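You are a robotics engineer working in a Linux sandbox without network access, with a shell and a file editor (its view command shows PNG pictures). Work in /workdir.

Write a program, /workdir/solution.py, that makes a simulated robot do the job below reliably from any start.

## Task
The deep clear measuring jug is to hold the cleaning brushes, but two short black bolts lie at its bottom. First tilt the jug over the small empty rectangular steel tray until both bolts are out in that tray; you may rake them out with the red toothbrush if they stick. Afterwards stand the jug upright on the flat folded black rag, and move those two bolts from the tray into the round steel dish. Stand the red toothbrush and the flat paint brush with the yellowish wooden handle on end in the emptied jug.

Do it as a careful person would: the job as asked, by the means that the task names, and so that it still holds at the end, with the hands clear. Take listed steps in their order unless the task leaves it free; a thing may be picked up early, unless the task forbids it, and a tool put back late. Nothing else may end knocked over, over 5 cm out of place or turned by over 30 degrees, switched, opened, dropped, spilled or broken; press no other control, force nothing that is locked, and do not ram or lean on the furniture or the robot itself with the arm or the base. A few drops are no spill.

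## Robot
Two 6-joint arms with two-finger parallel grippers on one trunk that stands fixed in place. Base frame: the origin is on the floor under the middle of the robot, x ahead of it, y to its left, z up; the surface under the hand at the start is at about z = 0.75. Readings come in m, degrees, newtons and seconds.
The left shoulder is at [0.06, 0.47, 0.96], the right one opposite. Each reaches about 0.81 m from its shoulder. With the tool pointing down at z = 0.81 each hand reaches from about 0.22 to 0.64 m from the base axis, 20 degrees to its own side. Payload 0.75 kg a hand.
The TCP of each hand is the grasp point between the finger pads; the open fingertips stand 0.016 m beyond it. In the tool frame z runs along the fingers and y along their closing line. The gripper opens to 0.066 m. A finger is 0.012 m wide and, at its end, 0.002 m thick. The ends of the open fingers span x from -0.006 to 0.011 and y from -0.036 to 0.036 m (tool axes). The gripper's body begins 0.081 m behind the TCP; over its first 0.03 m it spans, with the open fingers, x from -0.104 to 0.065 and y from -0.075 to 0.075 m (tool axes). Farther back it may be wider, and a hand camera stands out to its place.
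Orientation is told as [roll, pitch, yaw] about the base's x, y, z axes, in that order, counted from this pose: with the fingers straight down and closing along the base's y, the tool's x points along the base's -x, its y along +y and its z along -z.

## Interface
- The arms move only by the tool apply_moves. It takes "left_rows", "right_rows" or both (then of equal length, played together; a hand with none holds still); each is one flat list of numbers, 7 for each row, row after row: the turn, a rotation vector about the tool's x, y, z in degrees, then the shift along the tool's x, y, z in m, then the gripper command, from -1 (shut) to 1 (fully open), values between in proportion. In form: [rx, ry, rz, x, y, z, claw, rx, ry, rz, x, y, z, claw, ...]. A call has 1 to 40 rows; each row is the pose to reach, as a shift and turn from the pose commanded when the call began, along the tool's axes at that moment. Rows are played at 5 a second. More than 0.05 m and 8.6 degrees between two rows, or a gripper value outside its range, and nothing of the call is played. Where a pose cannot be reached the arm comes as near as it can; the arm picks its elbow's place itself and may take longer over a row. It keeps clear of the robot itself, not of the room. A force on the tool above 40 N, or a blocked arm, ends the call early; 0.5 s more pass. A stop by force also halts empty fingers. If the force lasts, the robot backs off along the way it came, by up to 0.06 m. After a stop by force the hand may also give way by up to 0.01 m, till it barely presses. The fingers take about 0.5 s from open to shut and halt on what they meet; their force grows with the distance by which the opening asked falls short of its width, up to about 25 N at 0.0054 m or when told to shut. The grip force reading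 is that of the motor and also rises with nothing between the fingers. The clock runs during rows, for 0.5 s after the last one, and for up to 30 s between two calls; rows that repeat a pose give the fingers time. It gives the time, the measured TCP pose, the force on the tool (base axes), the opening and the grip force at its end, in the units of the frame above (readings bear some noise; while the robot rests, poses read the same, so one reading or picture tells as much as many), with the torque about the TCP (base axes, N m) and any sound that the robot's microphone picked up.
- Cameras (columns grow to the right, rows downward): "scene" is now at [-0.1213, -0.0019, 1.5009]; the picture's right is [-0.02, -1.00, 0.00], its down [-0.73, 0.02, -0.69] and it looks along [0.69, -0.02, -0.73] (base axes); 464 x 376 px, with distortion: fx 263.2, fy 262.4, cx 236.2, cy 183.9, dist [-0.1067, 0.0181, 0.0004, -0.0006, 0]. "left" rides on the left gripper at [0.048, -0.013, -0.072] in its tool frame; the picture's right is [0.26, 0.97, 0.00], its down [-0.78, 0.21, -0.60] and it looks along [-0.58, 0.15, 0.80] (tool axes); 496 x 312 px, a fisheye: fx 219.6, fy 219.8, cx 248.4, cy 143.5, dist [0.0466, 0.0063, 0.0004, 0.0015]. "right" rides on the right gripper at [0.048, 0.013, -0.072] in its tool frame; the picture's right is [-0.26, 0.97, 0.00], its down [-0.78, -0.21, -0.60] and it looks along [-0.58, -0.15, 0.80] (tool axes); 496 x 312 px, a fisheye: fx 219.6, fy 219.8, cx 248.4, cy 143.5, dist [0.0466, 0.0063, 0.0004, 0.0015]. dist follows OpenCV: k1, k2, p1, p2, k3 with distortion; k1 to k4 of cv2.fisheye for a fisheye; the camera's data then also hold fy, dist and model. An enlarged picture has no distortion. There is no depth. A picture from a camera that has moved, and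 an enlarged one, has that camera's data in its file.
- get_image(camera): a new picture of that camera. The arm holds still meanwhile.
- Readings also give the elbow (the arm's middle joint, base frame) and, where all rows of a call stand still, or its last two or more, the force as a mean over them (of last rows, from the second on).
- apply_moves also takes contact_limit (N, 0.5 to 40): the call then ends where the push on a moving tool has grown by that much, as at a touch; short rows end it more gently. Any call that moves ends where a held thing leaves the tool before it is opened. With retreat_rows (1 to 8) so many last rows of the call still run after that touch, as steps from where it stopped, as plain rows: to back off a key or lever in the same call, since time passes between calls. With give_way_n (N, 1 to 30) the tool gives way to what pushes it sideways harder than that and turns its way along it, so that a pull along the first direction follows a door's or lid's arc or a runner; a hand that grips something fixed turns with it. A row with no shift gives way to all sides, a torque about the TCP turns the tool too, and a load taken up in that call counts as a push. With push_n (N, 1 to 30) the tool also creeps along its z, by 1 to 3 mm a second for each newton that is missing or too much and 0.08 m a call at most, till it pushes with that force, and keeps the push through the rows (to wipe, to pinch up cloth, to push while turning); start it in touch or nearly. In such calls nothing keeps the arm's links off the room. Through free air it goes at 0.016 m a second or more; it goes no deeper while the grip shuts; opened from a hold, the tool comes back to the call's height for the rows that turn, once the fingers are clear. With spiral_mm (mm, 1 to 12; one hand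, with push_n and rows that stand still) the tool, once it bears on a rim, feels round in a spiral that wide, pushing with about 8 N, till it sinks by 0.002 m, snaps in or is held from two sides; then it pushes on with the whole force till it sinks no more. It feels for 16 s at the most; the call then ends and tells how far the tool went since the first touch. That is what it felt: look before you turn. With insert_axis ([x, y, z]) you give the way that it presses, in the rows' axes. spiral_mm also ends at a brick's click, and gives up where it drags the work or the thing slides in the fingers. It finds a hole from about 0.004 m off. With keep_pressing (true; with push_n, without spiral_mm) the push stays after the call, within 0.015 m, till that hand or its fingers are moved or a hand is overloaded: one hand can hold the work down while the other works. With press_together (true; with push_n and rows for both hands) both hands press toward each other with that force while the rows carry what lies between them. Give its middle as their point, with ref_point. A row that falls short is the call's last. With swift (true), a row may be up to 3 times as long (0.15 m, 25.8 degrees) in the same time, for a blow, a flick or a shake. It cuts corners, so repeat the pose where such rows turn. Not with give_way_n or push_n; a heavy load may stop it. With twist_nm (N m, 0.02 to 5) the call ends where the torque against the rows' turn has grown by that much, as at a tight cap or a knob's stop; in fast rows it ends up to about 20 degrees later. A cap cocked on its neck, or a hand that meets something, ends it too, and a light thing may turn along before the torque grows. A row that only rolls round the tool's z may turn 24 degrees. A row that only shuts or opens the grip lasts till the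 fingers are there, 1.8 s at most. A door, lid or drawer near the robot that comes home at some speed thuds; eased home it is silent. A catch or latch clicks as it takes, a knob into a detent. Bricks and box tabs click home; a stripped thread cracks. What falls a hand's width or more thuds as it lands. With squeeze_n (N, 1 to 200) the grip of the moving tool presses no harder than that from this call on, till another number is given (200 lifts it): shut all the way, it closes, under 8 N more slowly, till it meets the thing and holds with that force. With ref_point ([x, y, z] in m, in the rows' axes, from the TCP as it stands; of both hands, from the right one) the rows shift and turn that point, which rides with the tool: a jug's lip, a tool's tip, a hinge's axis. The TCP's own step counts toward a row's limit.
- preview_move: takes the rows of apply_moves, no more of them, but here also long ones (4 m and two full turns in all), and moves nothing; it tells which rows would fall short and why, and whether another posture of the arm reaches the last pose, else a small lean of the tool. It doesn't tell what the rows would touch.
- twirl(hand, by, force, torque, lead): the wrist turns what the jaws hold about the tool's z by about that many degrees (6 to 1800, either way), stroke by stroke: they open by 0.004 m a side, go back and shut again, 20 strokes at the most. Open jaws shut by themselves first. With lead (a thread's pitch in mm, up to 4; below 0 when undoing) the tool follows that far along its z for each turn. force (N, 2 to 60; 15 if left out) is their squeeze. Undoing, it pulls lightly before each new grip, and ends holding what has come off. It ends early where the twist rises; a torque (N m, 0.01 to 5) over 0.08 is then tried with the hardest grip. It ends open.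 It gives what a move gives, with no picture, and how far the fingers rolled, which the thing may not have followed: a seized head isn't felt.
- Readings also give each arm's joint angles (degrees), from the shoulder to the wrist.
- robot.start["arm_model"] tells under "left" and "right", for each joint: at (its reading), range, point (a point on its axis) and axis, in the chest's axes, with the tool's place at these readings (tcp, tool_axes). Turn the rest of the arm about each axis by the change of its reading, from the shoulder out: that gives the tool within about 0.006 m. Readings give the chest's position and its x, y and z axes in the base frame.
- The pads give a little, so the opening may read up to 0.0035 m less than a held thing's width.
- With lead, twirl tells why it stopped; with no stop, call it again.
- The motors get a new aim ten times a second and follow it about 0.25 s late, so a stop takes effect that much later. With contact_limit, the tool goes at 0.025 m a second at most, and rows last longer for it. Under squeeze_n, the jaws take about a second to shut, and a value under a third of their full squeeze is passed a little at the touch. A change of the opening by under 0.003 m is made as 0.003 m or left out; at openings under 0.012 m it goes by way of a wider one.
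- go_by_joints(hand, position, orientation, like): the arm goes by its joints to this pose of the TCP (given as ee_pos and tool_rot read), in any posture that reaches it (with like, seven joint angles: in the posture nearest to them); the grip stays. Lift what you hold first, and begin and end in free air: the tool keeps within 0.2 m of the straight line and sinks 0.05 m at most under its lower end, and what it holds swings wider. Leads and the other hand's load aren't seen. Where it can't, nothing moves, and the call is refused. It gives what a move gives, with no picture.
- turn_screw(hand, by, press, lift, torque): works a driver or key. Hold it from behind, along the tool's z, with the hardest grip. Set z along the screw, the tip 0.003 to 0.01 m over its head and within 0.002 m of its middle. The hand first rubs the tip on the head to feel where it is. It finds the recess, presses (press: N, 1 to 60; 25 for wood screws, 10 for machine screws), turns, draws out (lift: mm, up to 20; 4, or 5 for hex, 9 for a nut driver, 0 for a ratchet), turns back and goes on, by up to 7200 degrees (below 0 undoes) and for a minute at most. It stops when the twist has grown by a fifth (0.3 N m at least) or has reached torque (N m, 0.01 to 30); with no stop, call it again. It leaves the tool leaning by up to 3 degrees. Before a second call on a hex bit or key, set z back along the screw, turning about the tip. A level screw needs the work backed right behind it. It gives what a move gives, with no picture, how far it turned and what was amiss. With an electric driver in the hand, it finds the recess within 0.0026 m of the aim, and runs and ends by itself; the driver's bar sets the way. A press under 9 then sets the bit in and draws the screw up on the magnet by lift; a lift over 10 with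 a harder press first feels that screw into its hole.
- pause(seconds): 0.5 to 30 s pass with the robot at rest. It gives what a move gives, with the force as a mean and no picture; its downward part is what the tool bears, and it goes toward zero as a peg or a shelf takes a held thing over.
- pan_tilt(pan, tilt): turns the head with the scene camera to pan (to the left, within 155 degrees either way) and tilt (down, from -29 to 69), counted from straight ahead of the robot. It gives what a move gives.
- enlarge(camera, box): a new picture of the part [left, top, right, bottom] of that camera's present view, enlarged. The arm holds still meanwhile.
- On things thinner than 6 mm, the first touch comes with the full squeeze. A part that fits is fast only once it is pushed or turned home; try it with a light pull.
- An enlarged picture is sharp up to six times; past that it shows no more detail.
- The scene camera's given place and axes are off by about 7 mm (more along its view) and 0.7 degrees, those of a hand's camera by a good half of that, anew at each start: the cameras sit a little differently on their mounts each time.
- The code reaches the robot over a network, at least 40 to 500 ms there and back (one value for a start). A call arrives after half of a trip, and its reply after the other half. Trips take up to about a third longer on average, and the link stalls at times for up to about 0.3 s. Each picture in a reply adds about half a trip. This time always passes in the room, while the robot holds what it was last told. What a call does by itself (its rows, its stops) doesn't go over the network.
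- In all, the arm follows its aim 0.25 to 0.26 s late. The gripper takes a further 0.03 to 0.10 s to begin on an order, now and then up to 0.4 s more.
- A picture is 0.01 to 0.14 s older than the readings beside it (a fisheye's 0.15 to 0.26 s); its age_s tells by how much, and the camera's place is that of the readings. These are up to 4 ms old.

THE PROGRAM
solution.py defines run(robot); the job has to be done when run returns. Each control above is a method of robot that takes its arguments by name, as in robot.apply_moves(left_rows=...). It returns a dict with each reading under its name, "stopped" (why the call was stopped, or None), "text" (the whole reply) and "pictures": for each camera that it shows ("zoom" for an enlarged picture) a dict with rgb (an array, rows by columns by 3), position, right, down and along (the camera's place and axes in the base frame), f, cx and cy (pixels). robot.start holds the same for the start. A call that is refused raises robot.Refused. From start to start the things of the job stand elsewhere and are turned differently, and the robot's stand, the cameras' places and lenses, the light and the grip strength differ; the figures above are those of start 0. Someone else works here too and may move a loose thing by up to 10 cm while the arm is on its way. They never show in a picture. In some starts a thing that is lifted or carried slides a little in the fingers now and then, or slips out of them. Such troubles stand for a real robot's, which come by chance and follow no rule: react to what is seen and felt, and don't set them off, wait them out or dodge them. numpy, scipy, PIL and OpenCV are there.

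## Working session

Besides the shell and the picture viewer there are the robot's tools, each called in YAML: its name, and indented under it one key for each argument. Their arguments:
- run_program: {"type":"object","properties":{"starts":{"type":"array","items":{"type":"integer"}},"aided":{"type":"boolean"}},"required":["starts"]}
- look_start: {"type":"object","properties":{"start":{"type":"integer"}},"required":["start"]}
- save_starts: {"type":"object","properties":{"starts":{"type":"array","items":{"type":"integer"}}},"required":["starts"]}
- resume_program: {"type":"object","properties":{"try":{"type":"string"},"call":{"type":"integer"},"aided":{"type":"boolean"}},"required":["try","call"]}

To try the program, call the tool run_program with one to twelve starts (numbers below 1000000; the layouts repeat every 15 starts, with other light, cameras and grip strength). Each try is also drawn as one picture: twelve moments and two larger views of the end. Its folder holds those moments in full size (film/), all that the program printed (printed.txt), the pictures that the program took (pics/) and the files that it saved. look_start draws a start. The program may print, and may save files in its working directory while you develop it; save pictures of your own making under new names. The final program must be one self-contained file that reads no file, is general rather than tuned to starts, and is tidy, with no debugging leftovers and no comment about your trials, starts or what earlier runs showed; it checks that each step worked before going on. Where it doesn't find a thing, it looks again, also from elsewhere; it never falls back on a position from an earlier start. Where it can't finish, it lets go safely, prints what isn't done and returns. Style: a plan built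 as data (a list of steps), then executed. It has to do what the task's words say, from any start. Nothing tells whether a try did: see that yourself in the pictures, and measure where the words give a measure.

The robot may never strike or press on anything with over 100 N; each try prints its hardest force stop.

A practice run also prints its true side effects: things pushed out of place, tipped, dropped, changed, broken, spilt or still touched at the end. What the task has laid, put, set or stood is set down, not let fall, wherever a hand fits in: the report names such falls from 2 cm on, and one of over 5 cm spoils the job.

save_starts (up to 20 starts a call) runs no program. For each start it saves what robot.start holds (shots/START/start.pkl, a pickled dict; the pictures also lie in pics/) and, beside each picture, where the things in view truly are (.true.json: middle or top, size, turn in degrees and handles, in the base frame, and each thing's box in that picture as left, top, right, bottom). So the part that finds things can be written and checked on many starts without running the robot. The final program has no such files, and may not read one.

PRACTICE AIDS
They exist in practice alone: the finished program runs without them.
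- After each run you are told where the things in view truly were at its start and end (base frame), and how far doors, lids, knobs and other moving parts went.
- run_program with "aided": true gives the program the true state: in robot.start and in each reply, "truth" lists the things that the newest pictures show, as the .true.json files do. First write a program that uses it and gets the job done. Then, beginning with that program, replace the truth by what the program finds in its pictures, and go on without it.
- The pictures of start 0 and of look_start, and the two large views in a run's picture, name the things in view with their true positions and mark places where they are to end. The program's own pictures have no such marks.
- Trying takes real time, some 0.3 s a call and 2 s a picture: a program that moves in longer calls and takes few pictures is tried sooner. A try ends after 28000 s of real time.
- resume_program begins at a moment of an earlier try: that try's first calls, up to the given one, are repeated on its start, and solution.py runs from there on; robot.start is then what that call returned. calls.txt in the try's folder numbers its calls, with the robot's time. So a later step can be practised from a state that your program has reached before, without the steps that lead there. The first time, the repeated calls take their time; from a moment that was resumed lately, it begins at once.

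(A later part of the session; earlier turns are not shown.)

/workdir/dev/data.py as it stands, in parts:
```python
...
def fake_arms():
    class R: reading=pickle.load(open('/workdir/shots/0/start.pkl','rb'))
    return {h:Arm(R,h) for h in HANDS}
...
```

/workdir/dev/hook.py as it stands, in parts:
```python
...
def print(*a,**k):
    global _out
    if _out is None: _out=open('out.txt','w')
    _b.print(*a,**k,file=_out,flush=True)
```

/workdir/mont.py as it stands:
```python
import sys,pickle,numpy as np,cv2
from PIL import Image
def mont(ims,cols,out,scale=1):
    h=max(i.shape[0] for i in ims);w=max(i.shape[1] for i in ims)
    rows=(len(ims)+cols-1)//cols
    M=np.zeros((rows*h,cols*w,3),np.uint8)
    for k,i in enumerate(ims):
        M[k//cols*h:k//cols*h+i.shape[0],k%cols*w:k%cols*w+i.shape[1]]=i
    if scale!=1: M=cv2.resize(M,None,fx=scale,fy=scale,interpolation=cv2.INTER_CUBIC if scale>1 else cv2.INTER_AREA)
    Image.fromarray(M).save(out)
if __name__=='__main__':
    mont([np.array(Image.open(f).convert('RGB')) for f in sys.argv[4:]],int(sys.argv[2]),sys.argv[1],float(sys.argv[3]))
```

run_program:
  starts: [201,202,203,204,205,206,207,208,209,210,211,212]

```text
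start 201: the program ran to its end; ended at 646 s after 292 calls; force stops 0; side effects: none; picture: runs/032_start201/film.png
truly, at the start (base frame, m): measuring jug middle [0.45, -0.015, 0.822], turned -90.0 degrees; small steel tray middle [0.47, -0.266, 0.766], turned 177.0 degrees; folded dark rag middle [0.353, 0.28, 0.757], turned -33.0 degrees; steel parts dish middle [0.707, -0.151, 0.771], turned -125.0 degrees; old toothbrush middle [0.34, -0.091, 0.757], turned -90.0 degrees; parts brush middle [0.276, -0.107, 0.754], turned 90.0 degrees
truly, at the end (base frame, m): measuring jug middle [0.395, 0.23, 0.827], turned -87.0 degrees; small steel tray middle [0.47, -0.266, 0.766], turned 177.0 degrees; folded dark rag middle [0.353, 0.28, 0.757], turned -33.0 degrees; short bolt middle [0.693, -0.154, 0.769], turned 29.0 degrees; steel parts dish middle [0.707, -0.151, 0.771], turned -125.0 degrees; short bolt middle [0.71, -0.168, 0.769], turned 40.0 degrees; old toothbrush middle [0.375, 0.211, 0.84], turned 60.0 degrees; parts brush middle [0.42, 0.264, 0.832], turned -150.0 degrees; unwashed fork leg middle [0.283, -0.838, 0.772], turned -90.0 degrees; green cloth middle [0.437, -0.505, 0.762], its own corners [[0.346, -0.53, 0.751], [0.424, -0.582, 0.751], [0.491, -0.472, 0.751], [0.333, -0.475, 0.751]], 46% lying open; red screwdriver middle [0.527, 0.73, 0.77], turned -32.0 degrees; fork inner tube middle [0.373, -0.89, 0.762], turned 0.0 degrees
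truly, parts that move: blow gun trigger turns from 0 (shut) to 20 (open) degrees: -0 at the start, -0 to -0 on the way, -0 at the end
The job is done.

start 202: the program ran to its end; ended at 685 s after 282 calls; force stops 0; side effects: none; picture: runs/032_start202/film.png
truly, at the start (base frame, m): measuring jug middle [0.45, -0.015, 0.822], turned -90.0 degrees; small steel tray middle [0.43, -0.28, 0.766], turned -90.0 degrees; folded dark rag middle [0.383, 0.216, 0.757], turned 6.0 degrees; steel parts dish middle [0.702, -0.147, 0.771], turned 81.0 degrees; old toothbrush middle [0.34, -0.078, 0.757], turned -84.0 degrees; parts brush middle [0.275, -0.1, 0.754], turned -140.0 degrees
truly, at the end (base frame, m): measuring jug middle [0.451, 0.227, 0.827], turned 1.0 degrees; small steel tray middle [0.431, -0.28, 0.766], turned -90.0 degrees; folded dark rag middle [0.383, 0.216, 0.757], turned 7.0 degrees; short bolt middle [0.688, -0.158, 0.769], turned 25.0 degrees; steel parts dish middle [0.702, -0.147, 0.771], turned 81.0 degrees; short bolt middle [0.693, -0.14, 0.769], turned 6.0 degrees; old toothbrush middle [0.416, 0.194, 0.84], turned 59.0 degrees; parts brush middle [0.468, 0.234, 0.832], turned -165.0 degrees; unwashed fork leg middle [0.283, -0.838, 0.772], turned -90.0 degrees; green cloth middle [0.437, -0.505, 0.762], its own corners [[0.346, -0.53, 0.751], [0.424, -0.582, 0.751], [0.491, -0.472, 0.751], [0.333, -0.475, 0.751]], 46% lying open; red screwdriver middle [0.527, 0.73, 0.77], turned -32.0 degrees; fork inner tube middle [0.373, -0.89, 0.762], turned 0.0 degrees
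truly, parts that move: blow gun trigger turns from 0 (shut) to 20 (open) degrees: -0 at the start, -0 to -0 on the way, -0 at the end
The job is done.

start 203: the program ran to its end; ended at 641 s after 293 calls; force stops 0; side effects: none; picture: runs/032_start203/film.png
truly, at the start (base frame, m): measuring jug middle [0.45, -0.115, 0.822], turned -90.0 degrees; small steel tray middle [0.43, -0.38, 0.766], turned -90.0 degrees; folded dark rag middle [0.356, 0.153, 0.757], turned 164.0 degrees; short bolt middle [0.45, -0.093, 0.759], turned -90.0 degrees; steel parts dish middle [0.712, -0.185, 0.771], turned 132.0 degrees; old toothbrush middle [0.289, -0.1, 0.757], turned 128.0 degrees; parts brush middle [0.248, -0.297, 0.754], turned -89.0 degrees
truly, at the end (base frame, m): measuring jug middle [0.309, 0.158, 0.827], turned -40.0 degrees; small steel tray middle [0.43, -0.379, 0.766], turned -90.0 degrees; folded dark rag middle [0.355, 0.153, 0.757], turned 164.0 degrees; short bolt middle [0.718, -0.165, 0.769], turned -117.0 degrees; steel parts dish middle [0.712, -0.185, 0.771], turned 132.0 degrees; short bolt middle [0.703, -0.199, 0.769], turned 19.0 degrees; old toothbrush middle [0.312, 0.157, 0.833], turned 176.0 degrees; parts brush middle [0.311, 0.2, 0.832], turned -119.0 degrees; green cloth middle [0.437, -0.606, 0.762], its own corners [[0.346, -0.63, 0.751], [0.424, -0.682, 0.751], [0.491, -0.572, 0.751], [0.333, -0.575, 0.751]], 46% lying open; red screwdriver middle [0.527, 0.63, 0.77], turned -32.0 degrees; unwashed fork leg middle [0.283, -0.938, 0.772], turned -90.0 degrees; ratchet handle middle [0.579, 0.722, 0.804], turned -165.0 degrees
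truly, parts that move: blow gun trigger turns from 0 (shut) to 20 (open) degrees: -0 at the start, -0 to -0 on the way, -0 at the end
The job is done.

start 204: the program ran to its end; ended at 644 s after 299 calls; force stops 0; side effects: none; picture: runs/032_start204/film.png
truly, at the start (base frame, m): measuring jug middle [0.45, -0.065, 0.822], turned -90.0 degrees; small steel tray middle [0.43, -0.33, 0.766], turned -90.0 degrees; folded dark rag middle [0.352, 0.149, 0.757], turned -24.0 degrees; short bolt middle [0.45, -0.042, 0.759], turned -90.0 degrees; steel parts dish middle [0.723, -0.218, 0.771], turned 21.0 degrees; short bolt middle [0.45, -0.082, 0.759], turned -90.0 degrees; old toothbrush middle [0.34, -0.141, 0.757], turned -90.0 degrees; parts brush middle [0.257, -0.156, 0.754], turned -93.0 degrees
truly, at the end (base frame, m): measuring jug middle [0.406, 0.115, 0.827], turned -70.0 degrees; small steel tray middle [0.43, -0.33, 0.766], turned -90.0 degrees; folded dark rag middle [0.352, 0.149, 0.757], turned -24.0 degrees; short bolt middle [0.713, -0.226, 0.769], turned -144.0 degrees; steel parts dish middle [0.723, -0.218, 0.771], turned 21.0 degrees; short bolt middle [0.703, -0.215, 0.769], turned -156.0 degrees; old toothbrush middle [0.378, 0.096, 0.84], turned 59.0 degrees; parts brush middle [0.433, 0.148, 0.833], turned -145.0 degrees; green cloth middle [0.437, -0.555, 0.762], its own corners [[0.346, -0.58, 0.751], [0.424, -0.632, 0.751], [0.491, -0.522, 0.751], [0.333, -0.525, 0.751]], 46% lying open; unwashed fork leg middle [0.283, -0.888, 0.772], turned -90.0 degrees; red screwdriver middle [0.527, 0.68, 0.77], turned -32.0 degrees
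truly, parts that move: blow gun trigger turns from 0 (shut) to 20 (open) degrees: -0 at the start, -0 to -0 on the way, -0 at the end
While trying to stand the toothbrush in the jug: the left arm was stopped: stopped in row 5 (left hand): the held thing left the tool; the commanded pose is now the measured one.
The job is done.

start 205: the program ran to its end; ended at 4 s after 2 calls; force stops 0; side effects: none; picture: runs/032_start205/film.png
truly, at the start (base frame, m): measuring jug middle [0.45, -0.115, 0.822], turned -90.0 degrees; small steel tray middle [0.43, -0.38, 0.766], turned -90.0 degrees; folded dark rag middle [0.336, 0.141, 0.757], turned -75.0 degrees; short bolt middle [0.45, -0.092, 0.759], turned -90.0 degrees; steel parts dish middle [0.744, -0.264, 0.771], turned -90.0 degrees; short bolt middle [0.45, -0.132, 0.759], turned -90.0 degrees; old toothbrush middle [0.292, -0.106, 0.757], turned -146.0 degrees; parts brush middle [0.28, -0.257, 0.754], turned -90.0 degrees; green cloth middle [0.437, -0.605, 0.762], its own corners [[0.346, -0.63, 0.751], [0.424, -0.682, 0.751], [0.491, -0.572, 0.751], [0.333, -0.575, 0.751]], 46% lying open
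truly, at the end (base frame, m): measuring jug middle [0.45, -0.115, 0.822], turned -90.0 degrees; small steel tray middle [0.43, -0.38, 0.766], turned -90.0 degrees; folded dark rag middle [0.336, 0.141, 0.757], turned -75.0 degrees; short bolt middle [0.45, -0.092, 0.759], turned -90.0 degrees; steel parts dish middle [0.744, -0.264, 0.771], turned -90.0 degrees; short bolt middle [0.45, -0.132, 0.759], turned -90.0 degrees; old toothbrush middle [0.292, -0.106, 0.757], turned -146.0 degrees; parts brush middle [0.28, -0.257, 0.754], turned -90.0 degrees; green cloth middle [0.437, -0.605, 0.762], its own corners [[0.346, -0.63, 0.751], [0.424, -0.682, 0.751], [0.491, -0.572, 0.751], [0.333, -0.575, 0.751]], 46% lying open; unwashed fork leg middle [0.283, -0.938, 0.772], turned -90.0 degrees
While trying to calibrate and find all things: the left hand cannot reach [0.29 0.01 1.08].
While trying to calibrate and find all things: the left hand cannot reach [0.29 0.01 1.08].
While trying to calibrate and find all things: the left hand cannot reach [0.29 0.01 1.08].
While trying to calibrate and find all things: the left hand cannot reach [0.29 0.01 1.08].
While trying to calibrate and find all things: the left hand cannot reach [0.29 0.01 1.08].
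While trying to calibrate and find all things: the left hand cannot reach [0.29 0.01 1.08].
While trying to take the hands clear: the left hand cannot reach [0.29 0.01 1.08].
While trying to take the hands clear: the left hand cannot reach [0.29 0.01 1.08].
While trying to take the hands clear: the left hand cannot reach [0.29 0.01 1.08].
While trying to take the hands clear: the left hand cannot reach [0.29 0.01 1.08].
While trying to take the hands clear: the left hand cannot reach [0.29 0.01 1.08].
While trying to take the hands clear: the left hand cannot reach [0.29 0.01 1.08].
Not done: calibrate and find all things; tilt the jug until both bolts lie in the tray; stand the jug upright on the rag; move the first bolt into the dish; move the second bolt into the dish; stand the toothbrush in the jug; stand the paint brush in the jug; take the hands clear.

start 206: the program ran to its end; ended at 974 s after 377 calls; force stops 0; side effects: none; picture: runs/032_start206/film.png
truly, at the start (base frame, m): measuring jug middle [0.45, 0.085, 0.822], turned -90.0 degrees; small steel tray middle [0.43, -0.18, 0.766], turned -90.0 degrees; folded dark rag middle [0.33, 0.436, 0.757], turned -80.0 degrees; short bolt middle [0.45, 0.108, 0.759], turned -90.0 degrees; steel parts dish middle [0.61, 0.06, 0.771], turned -92.0 degrees; old toothbrush middle [0.34, 0.009, 0.757], turned -90.0 degrees; parts brush middle [0.268, 0.023, 0.754], turned 130.0 degrees
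truly, at the end (base frame, m): measuring jug middle [0.349, 0.372, 0.827], turned -39.0 degrees; small steel tray middle [0.429, -0.18, 0.766], turned -90.0 degrees; folded dark rag middle [0.33, 0.436, 0.757], turned -80.0 degrees; short bolt middle [0.599, 0.067, 0.769], turned 152.0 degrees; steel parts dish middle [0.61, 0.06, 0.771], turned -92.0 degrees; short bolt middle [0.596, 0.095, 0.769], turned 130.0 degrees; old toothbrush middle [0.327, 0.352, 0.839], turned 75.0 degrees; parts brush middle [0.366, 0.396, 0.832], turned -150.0 degrees; unwashed fork leg middle [0.283, -0.738, 0.772], turned -90.0 degrees; fork inner tube middle [0.373, -0.79, 0.762], turned 0.0 degrees; fork inner tube middle [0.413, -0.79, 0.762], turned 0.0 degrees; fork spring middle [0.457, -0.8, 0.758], turned 0.0 degrees; green cloth middle [0.437, -0.405, 0.762], its own corners [[0.346, -0.43, 0.751], [0.424, -0.482, 0.751], [0.491, -0.372, 0.751], [0.333, -0.375, 0.751]], 46% lying open; fork spring middle [0.485, -0.8, 0.758], turned 0.0 degrees
While trying to move the second bolt into the dish: the fingers missed the bolt.
The job is done.

start 207: the program ran to its end; ended at 615 s after 288 calls; force stops 0; side effects: none; picture: runs/032_start207/film.png
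truly, at the start (base frame, m): measuring jug middle [0.45, -0.065, 0.822], turned -90.0 degrees; small steel tray middle [0.43, -0.33, 0.766], turned -90.0 degrees; folded dark rag middle [0.361, 0.134, 0.757], turned 179.0 degrees; short bolt middle [0.45, -0.043, 0.759], turned -90.0 degrees; steel parts dish middle [0.62, -0.09, 0.771], turned -169.0 degrees; old toothbrush middle [0.295, -0.047, 0.757], turned 132.0 degrees; parts brush middle [0.28, -0.207, 0.754], turned -90.0 degrees
truly, at the end (base frame, m): measuring jug middle [0.296, 0.129, 0.827], turned -138.0 degrees; small steel tray middle [0.429, -0.33, 0.766], turned -90.0 degrees; folded dark rag middle [0.361, 0.134, 0.757], turned 179.0 degrees; short bolt middle [0.611, -0.108, 0.769], turned 33.0 degrees; steel parts dish middle [0.62, -0.09, 0.771], turned -169.0 degrees; short bolt middle [0.611, -0.069, 0.769], turned -149.0 degrees; old toothbrush middle [0.306, 0.099, 0.838], turned 123.0 degrees; parts brush middle [0.342, 0.137, 0.832], turned -180.0 degrees; green cloth middle [0.437, -0.556, 0.762], its own corners [[0.346, -0.58, 0.751], [0.424, -0.632, 0.751], [0.491, -0.522, 0.751], [0.333, -0.525, 0.751]], 46% lying open; unwashed fork leg middle [0.283, -0.888, 0.772], turned -90.0 degrees; red screwdriver middle [0.527, 0.68, 0.77], turned -32.0 degrees
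The job is done.

start 208: the program ran to its end; ended at 630 s after 279 calls; force stops 0; side effects: none; picture: runs/032_start208/film.png
truly, at the start (base frame, m): measuring jug middle [0.45, -0.115, 0.822], turned -90.0 degrees; small steel tray middle [0.43, -0.38, 0.766], turned -90.0 degrees; folded dark rag middle [0.399, 0.237, 0.757], turned -109.0 degrees; steel parts dish middle [0.715, -0.173, 0.771], turned -26.0 degrees; old toothbrush middle [0.292, -0.109, 0.757], turned 166.0 degrees; parts brush middle [0.28, -0.257, 0.754], turned -90.0 degrees
truly, at the end (base frame, m): measuring jug middle [0.386, 0.175, 0.827], turned -51.0 degrees; small steel tray middle [0.43, -0.38, 0.766], turned -90.0 degrees; folded dark rag middle [0.399, 0.237, 0.757], turned -109.0 degrees; short bolt middle [0.706, -0.187, 0.769], turned 14.0 degrees; steel parts dish middle [0.715, -0.173, 0.771], turned -26.0 degrees; old toothbrush middle [0.362, 0.151, 0.838], turned 71.0 degrees; parts brush middle [0.409, 0.201, 0.832], turned -161.0 degrees; green cloth middle [0.437, -0.605, 0.762], its own corners [[0.346, -0.63, 0.751], [0.424, -0.682, 0.751], [0.491, -0.572, 0.751], [0.333, -0.575, 0.751]], 46% lying open; red screwdriver middle [0.527, 0.63, 0.77], turned -32.0 degrees; unwashed fork leg middle [0.283, -0.938, 0.772], turned -90.0 degrees
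truly, parts that move: blow gun trigger turns from 0 (shut) to 20 (open) degrees: -0 at the start, -0 to -0 on the way, -0 at the end
The job is done.

start 209: the program ran to its end; ended at 684 s after 295 calls; force stops 0; side effects: none; picture: runs/032_start209/film.png
truly, at the start (base frame, m): measuring jug middle [0.45, -0.015, 0.822], turned -90.0 degrees; small steel tray middle [0.43, -0.28, 0.766], turned -90.0 degrees; folded dark rag middle [0.445, 0.23, 0.757], turned -87.0 degrees; steel parts dish middle [0.629, -0.037, 0.771], turned 3.0 degrees; old toothbrush middle [0.34, -0.091, 0.757], turned -90.0 degrees; parts brush middle [0.287, -0.087, 0.754], turned -83.0 degrees
truly, at the end (base frame, m): measuring jug middle [0.45, 0.162, 0.827], turned -61.0 degrees; small steel tray middle [0.43, -0.28, 0.766], turned -90.0 degrees; folded dark rag middle [0.445, 0.23, 0.757], turned -87.0 degrees; short bolt middle [0.617, -0.053, 0.769], turned -138.0 degrees; steel parts dish middle [0.629, -0.037, 0.771], turned 3.0 degrees; short bolt middle [0.591, -0.053, 0.769], turned -149.0 degrees; old toothbrush middle [0.423, 0.142, 0.84], turned 62.0 degrees; parts brush middle [0.475, 0.184, 0.832], turned -159.0 degrees; unwashed fork leg middle [0.283, -0.838, 0.772], turned -90.0 degrees; green cloth middle [0.437, -0.505, 0.762], its own corners [[0.346, -0.53, 0.751], [0.424, -0.582, 0.751], [0.491, -0.472, 0.751], [0.333, -0.475, 0.751]], 46% lying open; red screwdriver middle [0.527, 0.73, 0.77], turned -32.0 degrees; fork inner tube middle [0.373, -0.89, 0.762], turned 0.0 degrees; fork inner tube middle [0.413, -0.89, 0.762], turned 0.0 degrees
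truly, parts that move: blow gun trigger turns from 0 (shut) to 20 (open) degrees: -0 at the start, -0 to -0 on the way, -0 at the end
The job is done.

start 210: the program ran to its end; ended at 767 s after 358 calls; force stops 0; side effects: none; picture: runs/032_start210/film.png
truly, at the start (base frame, m): measuring jug middle [0.45, -0.115, 0.822], turned -90.0 degrees; small steel tray middle [0.43, -0.38, 0.766], turned -90.0 degrees; folded dark rag middle [0.397, 0.259, 0.757], turned -101.0 degrees; short bolt middle [0.45, -0.092, 0.759], turned -90.0 degrees; steel parts dish middle [0.725, -0.239, 0.771], turned -97.0 degrees; old toothbrush middle [0.34, -0.191, 0.757], turned -90.0 degrees; parts brush middle [0.27, -0.205, 0.754], turned -125.0 degrees
truly, at the end (base frame, m): measuring jug middle [0.389, 0.195, 0.827], turned -60.0 degrees; small steel tray middle [0.43, -0.38, 0.766], turned -90.0 degrees; folded dark rag middle [0.397, 0.259, 0.757], turned -101.0 degrees; short bolt middle [0.708, -0.244, 0.769], turned -24.0 degrees; steel parts dish middle [0.725, -0.239, 0.771], turned -97.0 degrees; short bolt middle [0.714, -0.258, 0.769], turned 28.0 degrees; old toothbrush middle [0.364, 0.175, 0.84], turned 61.0 degrees; parts brush middle [0.41, 0.225, 0.832], turned -150.0 degrees; green cloth middle [0.437, -0.605, 0.762], its own corners [[0.346, -0.63, 0.751], [0.424, -0.682, 0.751], [0.491, -0.572, 0.751], [0.333, -0.575, 0.751]], 46% lying open; red screwdriver middle [0.527, 0.63, 0.77], turned -32.0 degrees; unwashed fork leg middle [0.283, -0.938, 0.772], turned -90.0 degrees; ratchet handle middle [0.579, 0.722, 0.804], turned -165.0 degrees; club hammer middle [0.662, 0.707, 0.789], turned -163.0 degrees
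truly, parts that move: blow gun trigger turns from 0 (shut) to 20 (open) degrees: -0 at the start, -0 to -0 on the way, -0 at the end
While trying to move the first bolt into the dish: the right arm was stopped: stopped in row 5 (right hand): the held thing left the tool; the commanded pose is now the measured one.
The job is done.

start 211: the program ran to its end; ended at 737 s after 303 calls; force stops 0; side effects: none; picture: runs/032_start211/film.png
truly, at the start (base frame, m): measuring jug middle [0.45, -0.015, 0.822], turned -90.0 degrees; small steel tray middle [0.43, -0.28, 0.766], turned -90.0 degrees; folded dark rag middle [0.349, 0.315, 0.757], turned -55.0 degrees; steel parts dish middle [0.631, -0.041, 0.771], turned 134.0 degrees; old toothbrush middle [0.283, 0.012, 0.757], turned 150.0 degrees; parts brush middle [0.256, -0.165, 0.754], turned -112.0 degrees
truly, at the end (base frame, m): measuring jug middle [0.393, 0.271, 0.827], turned -1.0 degrees; small steel tray middle [0.43, -0.28, 0.766], turned -90.0 degrees; folded dark rag middle [0.349, 0.315, 0.757], turned -55.0 degrees; short bolt middle [0.618, -0.057, 0.769], turned -142.0 degrees; steel parts dish middle [0.631, -0.041, 0.771], turned 134.0 degrees; short bolt middle [0.633, -0.059, 0.769], turned -110.0 degrees; old toothbrush middle [0.373, 0.24, 0.839], turned 75.0 degrees; parts brush middle [0.401, 0.296, 0.832], turned -131.0 degrees; unwashed fork leg middle [0.283, -0.838, 0.772], turned -90.0 degrees; green cloth middle [0.437, -0.506, 0.762], its own corners [[0.346, -0.53, 0.751], [0.424, -0.582, 0.751], [0.491, -0.472, 0.751], [0.333, -0.475, 0.751]], 46% lying open; red screwdriver middle [0.527, 0.73, 0.77], turned -32.0 degrees; fork inner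 tube middle [0.372, -0.89, 0.762], turned 0.0 degrees
truly, parts that move: blow gun trigger turns from 0 (shut) to 20 (open) degrees: -0 at the start, -0 to -0 on the way, -0 at the end
The job is done.

start 212: the program ran to its end; ended at 946 s after 398 calls; force stops 2, the hardest at 40 N; side effects: none; picture: runs/032_start212/film.png
truly, at the start (base frame, m): measuring jug middle [0.45, -0.115, 0.822], turned -90.0 degrees; small steel tray middle [0.43, -0.38, 0.766], turned -90.0 degrees; folded dark rag middle [0.362, 0.16, 0.757], turned 18.0 degrees; steel parts dish middle [0.713, -0.179, 0.771], turned -47.0 degrees; old toothbrush middle [0.34, -0.192, 0.757], turned -90.0 degrees; parts brush middle [0.28, -0.257, 0.754], turned -90.0 degrees
truly, at the end (base frame, m): measuring jug middle [0.421, 0.167, 0.827], turned -58.0 degrees; small steel tray middle [0.431, -0.38, 0.766], turned -90.0 degrees; folded dark rag middle [0.362, 0.16, 0.757], turned 18.0 degrees; short bolt middle [0.715, -0.166, 0.769], turned -145.0 degrees; steel parts dish middle [0.713, -0.179, 0.771], turned -47.0 degrees; short bolt middle [0.698, -0.196, 0.769], turned -168.0 degrees; old toothbrush middle [0.397, 0.147, 0.84], turned 67.0 degrees; parts brush middle [0.434, 0.209, 0.833], turned -131.0 degrees; green cloth middle [0.437, -0.606, 0.762], its own corners [[0.346, -0.63, 0.751], [0.424, -0.682, 0.751], [0.491, -0.572, 0.751], [0.333, -0.575, 0.751]], 46% lying open; red screwdriver middle [0.527, 0.63, 0.77], turned -32.0 degrees; unwashed fork leg middle [0.283, -0.938, 0.772], turned -90.0 degrees; ratchet handle middle [0.579, 0.722, 0.804], turned -165.0 degrees; club hammer middle [0.662, 0.707, 0.789], turned -163.0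 degrees
truly, parts that move: blow gun trigger turns from 0 (shut) to 20 (open) degrees: -0 at the start, -0 to -0 on the way, -0 at the end
While trying to move the second bolt into the dish: the right arm was stopped: stopped in row 6 (right hand): the force on the tool passed its limit at 40 N (the readings are from after the stop); the commanded pose is now the measured one.
While trying to move the second bolt into the dish: the right arm was stopped: stopped in row 3 (right hand): the force on the tool passed its limit at 40 N (the readings are from after the stop); the commanded pose is now the measured one.
The job is done.
```

save_starts:
  starts: [205]

```text
shots/205: start.pkl, pics/000_scene.true.json, pics/000_right.true.json, pics/000_left.true.json
```

View /workdir/runs/032_start208/film.png

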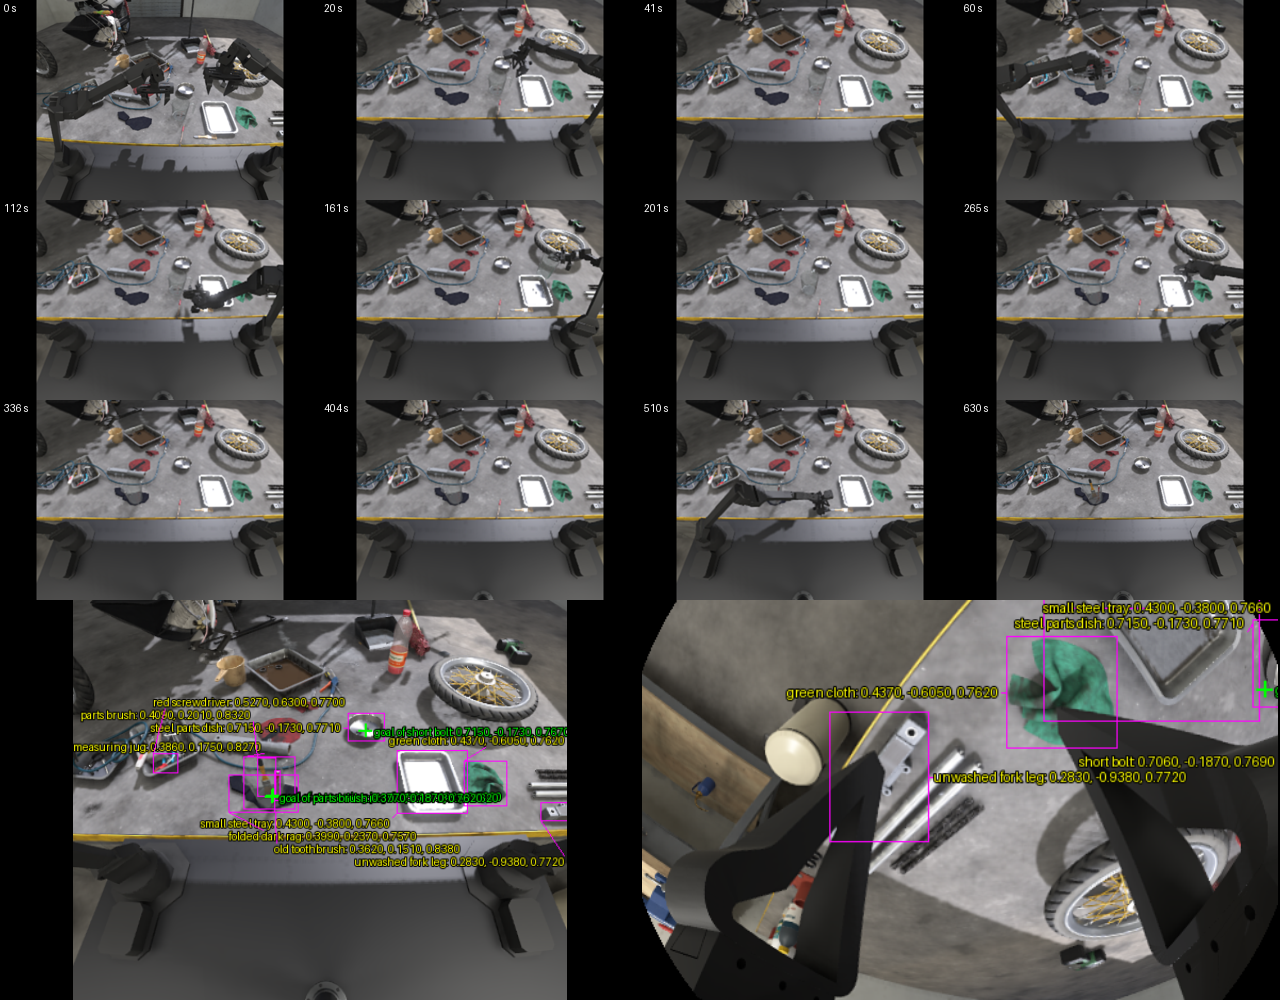

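```bash
cd /workdir/dev && python3 - <<'E'
from data import *
import os
for d in sorted(glob.glob('/workdir/shots/*'),key=lambda s:int(s.split('/')[-1])):
    S=pickle.load(open(d+'/start.pkl','rb')); print(d[15:],S['left_ee_pos'],S['left_joint angles'],S['right_ee_pos'],S['right_joint angles'])
a=fake_arms()['left']; print(a.links.kink,a.links.upper,a.links.fore,a.links.hand)
E
cat sheet.py; sed -n 150,290p ../runs/032_start212/calls.txt | awk '{printf "%s %s %s|", $1,$2,substr($4,1,3)} END {print ""}'
```

```text
0 [0.2882, 0.0345, 1.0793] [62.3, 32.4, 0.0, 38.6, 0.1, 109.9, 62.2] [0.3638, -0.3502, 1.0822] [21.5, -5.7, 0.0, 92.4, 0.1, 94.0, 21.2]
1 [0.2706, 0.1054, 1.0811] [60.0, 13.0, 0.0, 68.9, 0.0, 98.6, 59.9] [0.3124, -0.1681, 1.1265] [50.1, 9.1, 0.0, 65.5, -0.1, 106.0, 50.0]
2 [0.2871, 0.0418, 1.0797] [62.0, 29.9, 0.0, 42.9, 0.1, 108.1, 62.0] [0.3648, -0.3804, 1.0826] [16.3, -7.5, 0.0, 94.2, 0.1, 93.8, 16.2]
3 [0.2787, 0.0813, 1.0806] [60.6, 19.0, 0.0, 60.3, 0.0, 101.5, 60.5] [0.3018, -0.186, 1.0825] [49.7, 3.2, 0.0, 81.9, -0.1, 95.5, 49.5]
4 [0.2811, 0.0729, 1.0808] [60.9, 21.1, 0.0, 57.1, 0.0, 102.6, 60.8] [0.2655, -0.1165, 1.0811] [59.8, 10.6, 0.0, 72.4, 0.0, 97.7, 59.7]
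5 [0.2746, 0.0936, 1.0809] [60.3, 15.9, 0.0, 64.7, 0.0, 100.1, 60.2] [0.2656, -0.117, 1.081] [59.8, 10.5, 0.0, 72.5, 0.0, 97.7, 59.8]
6 [0.2731, 0.0989, 1.0809] [60.1, 14.8, 0.0, 66.5, 0.0, 99.5, 60.0] [0.3049, -0.1799, 1.0815] [49.8, 4.6, 0.0, 80.3, 0.0, 95.9, 49.7]
7 [0.2725, 0.1, 1.0807] [60.1, 14.4, 0.0, 67.0, 0.0, 99.4, 60.0] [0.3103, -0.1709, 1.1226] [50.1, 8.2, 0.0, 67.6, 0.0, 104.8, 49.9]
8 [0.2895, 0.0266, 1.0792] [62.6, 35.6, 0.0, 33.0, 0.1, 112.3, 62.5] [0.315, -0.2758, 1.1115] [37.3, -6.3, 0.0, 87.4, 0.0, 99.5, 37.2]
9 [0.2816, 0.0723, 1.0799] [60.9, 21.3, 0.0, 56.8, 0.0, 102.7, 60.8] [0.3564, -0.3047, 1.0827] [29.1, -3.4, 0.0, 89.7, 0.0, 94.2, 29.0]
10 [0.2877, 0.0382, 1.0799] [62.2, 31.1, 0.0, 40.8, 0.0, 108.9, 62.0] [0.3088, -0.2831, 1.1382] [37.0, -7.1, 0.0, 83.0, -0.1, 104.7, 36.9]
11 [0.3512, 0.2284, 1.0814] [39.7, 4.3, 0.0, 80.7, -0.1, 95.7, 39.7] [0.2867, -0.0448, 1.0803] [61.9, 28.8, 0.0, 44.6, 0.0, 107.3, 61.8]
12 [0.2794, 0.0787, 1.0814] [60.7, 19.5, 0.0, 59.4, 0.0, 101.7, 60.6] [0.3026, -0.184, 1.1274] [49.7, 5.2, 0.0, 70.6, 0.0, 104.8, 49.5]
13 [0.2899, 0.0178, 1.0799] [63.0, 40.0, 0.0, 24.6, 0.1, 116.0, 63.0] [0.2948, -0.2969, 1.1644] [36.4, -9.4, 0.0, 80.2, 0.0, 109.6, 36.3]
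14 [0.2746, 0.095, 1.0808] [60.2, 15.7, 0.0, 65.0, 0.0, 100.0, 60.2] [0.3099, -0.1723, 1.0825] [50.0, 6.2, 0.0, 78.0, 0.1, 96.2, 49.9]
15 [0.2896, 0.0169, 1.0792] [63.1, 40.8, 0.0, 23.5, 0.1, 116.7, 63.0] [0.4104, -0.3769, 1.0819] [14.8, 1.1, 0.0, 84.5, 0.1, 94.9, 14.6]
16 [0.2798, 0.0765, 1.0804] [60.8, 20.2, 0.0, 58.5, 0.0, 102.1, 60.7] [0.2689, -0.1088, 1.1153] [60.0, 13.8, 0.0, 61.2, -0.1, 105.6, 59.9]
17 [0.396, 0.4706, 1.0775] [-0.1, -4.0, 0.0, 91.4, 0.0, 93.2, -0.2] [0.3213, -0.3114, 1.0823] [31.2, -9.7, 0.0, 96.6, 0.1, 93.7, 31.0]
18 [0.2755, 0.0911, 1.1178] [60.4, 18.8, 0.0, 53.2, 0.0, 108.8, 60.2] [0.3026, -0.1843, 1.0821] [49.7, 3.6, 0.0, 81.4, 0.0, 95.6, 49.6]
19 [0.281, 0.0732, 1.0804] [60.9, 21.0, 0.0, 57.2, 0.0, 102.6, 60.8] [0.3018, -0.1862, 1.0822] [49.6, 3.1, 0.0, 82.0, 0.0, 95.4, 49.5]
205 [0.2907, 0.0129, 1.0796] [63.2, 45.5, 0.0, 14.2, 0.0, 121.1, 63.2] [0.3551, -0.3106, 1.0817] [28.4, -4.1, 0.0, 90.6, -0.1, 94.1, 28.3]
11.24305424105063 0.30587490907231996 0.29994214442121997 0.19972466047035856
import sys,glob,cv2,numpy as np,os
run,lo,hi,cols,w=sys.argv[1],*map(int,sys.argv[2:6])
fs=[f for f in sorted(glob.glob(f'/workdir/runs/{run}/pics/*.png')) if lo<=int(os.path.basename(f).split('_')[0])<=hi]
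tiles=[]
for f in fs:
    im=cv2.imread(f); s=min(w/im.shape[1],0.75*w/im.shape[0]); im=cv2.resize(im,None,fx=s,fy=s,interpolation=cv2.INTER_AREA)
    t=np.zeros((int(0.75*w)+1,w+1,3),np.uint8); t[:im.shape[0],:im.shape[1]]=im; cv2.putText(t,os.path.basename(f)[:-4],(2,12),0,0.45,(0,255,255)); tiles.append(t)
while len(tiles)%cols: tiles.append(tiles[0]*0)
cv2.imwrite('/workdir/v/a.png',np.vstack([np.hstack(tiles[i:i+cols]) for i in range(0,len(tiles),cols)])); print(len(fs))
150 377.1 app|151 379.1 app|152 380.7 app|153 382.7 app|154 389.6 app|155 389.9 enl|156 390.4 get|157 392.6 app|158 394.6 app|159 395.9 app|160 397.9 app|161 399.1 app|162 401.1 app|163 402.7 app|164 405.2 app|165 409.8 app|166 410.3 enl|167 412.4 app|168 416.7 app|169 417.0 enl|170 418.1 enl|171 419.2 enl|172 420.5 enl|173 425.8 app|174 426.1 enl|175 426.9 enl|176 430.5 app|177 430.8 enl|178 432.1 enl|179 433.2 enl|180 434.4 enl|181 447.8 app|182 451.3 app|183 451.6 enl|184 453.7 app|185 454.0 enl|186 456.4 app|187 458.1 app|188 459.9 app|189 461.5 app|190 463.6 app|191 468.3 app|192 468.6 enl|193 469.1 get|194 471.4 app|195 473.5 app|196 475.3 app|197 476.5 app|198 477.8 app|199 479.8 app|200 482.1 app|201 487.1 app|202 488.8 app|203 490.9 app|204 492.1 app|205 493.7 app|206 495.3 app|207 497.7 app|208 501.4 app|209 501.7 enl|210 502.2 enl|211 502.6 enl|212 503.1 enl|213 503.6 enl|214 504.0 enl|215 509.7 enl|216 511.8 app|217 516.4 app|218 516.7 enl|219 517.7 enl|220 518.9 enl|221 520.1 enl|222 523.0 app|223 523.3 enl|224 526.3 app|225 526.6 enl|226 529.7 app|227 530.0 enl|228 532.8 app|229 533.1 enl|230 535.3 app|231 540.0 app|232 540.3 enl|233 540.8 enl|234 541.3 enl|235 541.7 enl|236 542.2 enl|237 542.6 enl|238 548.7 enl|239 553.7 app|240 554.0 enl|241 555.1 enl|242 556.4 enl|243 557.8 enl|244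 561.0 app|245 561.3 enl|246 564.7 app|247 565.0 enl|248 568.5 app|249 568.8 enl|250 571.5 app|251 571.8 enl|252 577.7 app|253 578.0 enl|254 578.9 enl|255 583.8 app|256 584.1 enl|257 585.8 enl|258 587.4 enl|259 588.9 enl|260 604.7 app|261 610.8 app|262 611.1 enl|263 613.5 app|264 613.9 enl|265 616.6 app|266 618.2 app|267 619.9 app|268 621.5 app|269 623.3 app|270 628.2 app|271 628.5 enl|272 629.0 get|273 632.5 app|274 635.2 app|275 636.5 app|276 638.1 app|277 640.1 app|278 641.8 app|279 644.0 app|280 649.0 app|281 649.3 enl|282 651.4 app|283 655.8 app|284 656.1 enl|285 657.3 enl|286 658.5 enl|287 659.8 enl|288 665.5 app|289 665.8 enl|290 667.1 enl|
```

```bash
cd /workdir/dev && ls ../runs/032_start208/pics | tail -16 | tr '\n' ' '; ls ../runs/032_start212/pics | sed -n 60,150p | tr '\n' ' '; python3 - <<'E'
import glob,cv2,numpy as np
fs=[f for f in sorted(glob.glob('/workdir/runs/032_start208/pics/*.png'))][-16:]
from mont import mont
E
python3 sheet.py 032_start208 $(ls ../runs/032_start208/pics/*.png | tail -12 | head -1 | xargs basename | cut -d_ -f1 | sed 's/^0*//') 999 4 330
```

```text
306_zoom.json 306_zoom.png 307_zoom.json 307_zoom.png 309_zoom.json 309_zoom.png 310_zoom.json 310_zoom.png 312_zoom.json 312_zoom.png 315_zoom.json 315_zoom.png 316_zoom.json 316_zoom.png 318_zoom.json 318_zoom.png 078_right.png 079_zoom.json 079_zoom.png 080_right.json 080_right.png 086_zoom.json 086_zoom.png 087_right.json 087_right.png 089_zoom.json 089_zoom.png 090_right.json 090_right.png 098_zoom.json 098_zoom.png 101_zoom.json 101_zoom.png 102_zoom.json 102_zoom.png 103_zoom.json 103_zoom.png 104_zoom.json 104_zoom.png 107_zoom.json 107_zoom.png 108_zoom.json 108_zoom.png 112_zoom.json 112_zoom.png 113_right.json 113_right.png 115_zoom.json 115_zoom.png 116_right.json 116_right.png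 123_zoom.json 123_zoom.png 124_right.json 124_right.png 127_zoom.json 127_zoom.png 128_right.json 128_right.png 129_zoom.json 129_zoom.png 130_right.json 130_right.png 140_zoom.json 140_zoom.png 141_zoom.json 141_zoom.png 142_zoom.json 142_zoom.png 143_zoom.json 143_zoom.png 147_zoom.json 147_zoom.png 148_zoom.json 148_zoom.png 149_zoom.json 149_zoom.png 150_zoom.json 150_zoom.png 154_zoom.json 154_zoom.png 156_zoom.json 156_zoom.png 174_zoom.json 174_zoom.png 178_zoom.json 178_zoom.png 187_zoom.json 187_zoom.png 188_right.json 188_right.png 198_zoom.json 198_zoom.png 202_zoom.json 202_zoom.png 203_zoom.json 203_zoom.png 204_zoom.json 204_zoom.png 205_zoom.json 205_zoom.png 207_zoom.json 207_zoom.png 208_zoom.json 208_zoom.png 210_zoom.json 210_zoom.png 12
```

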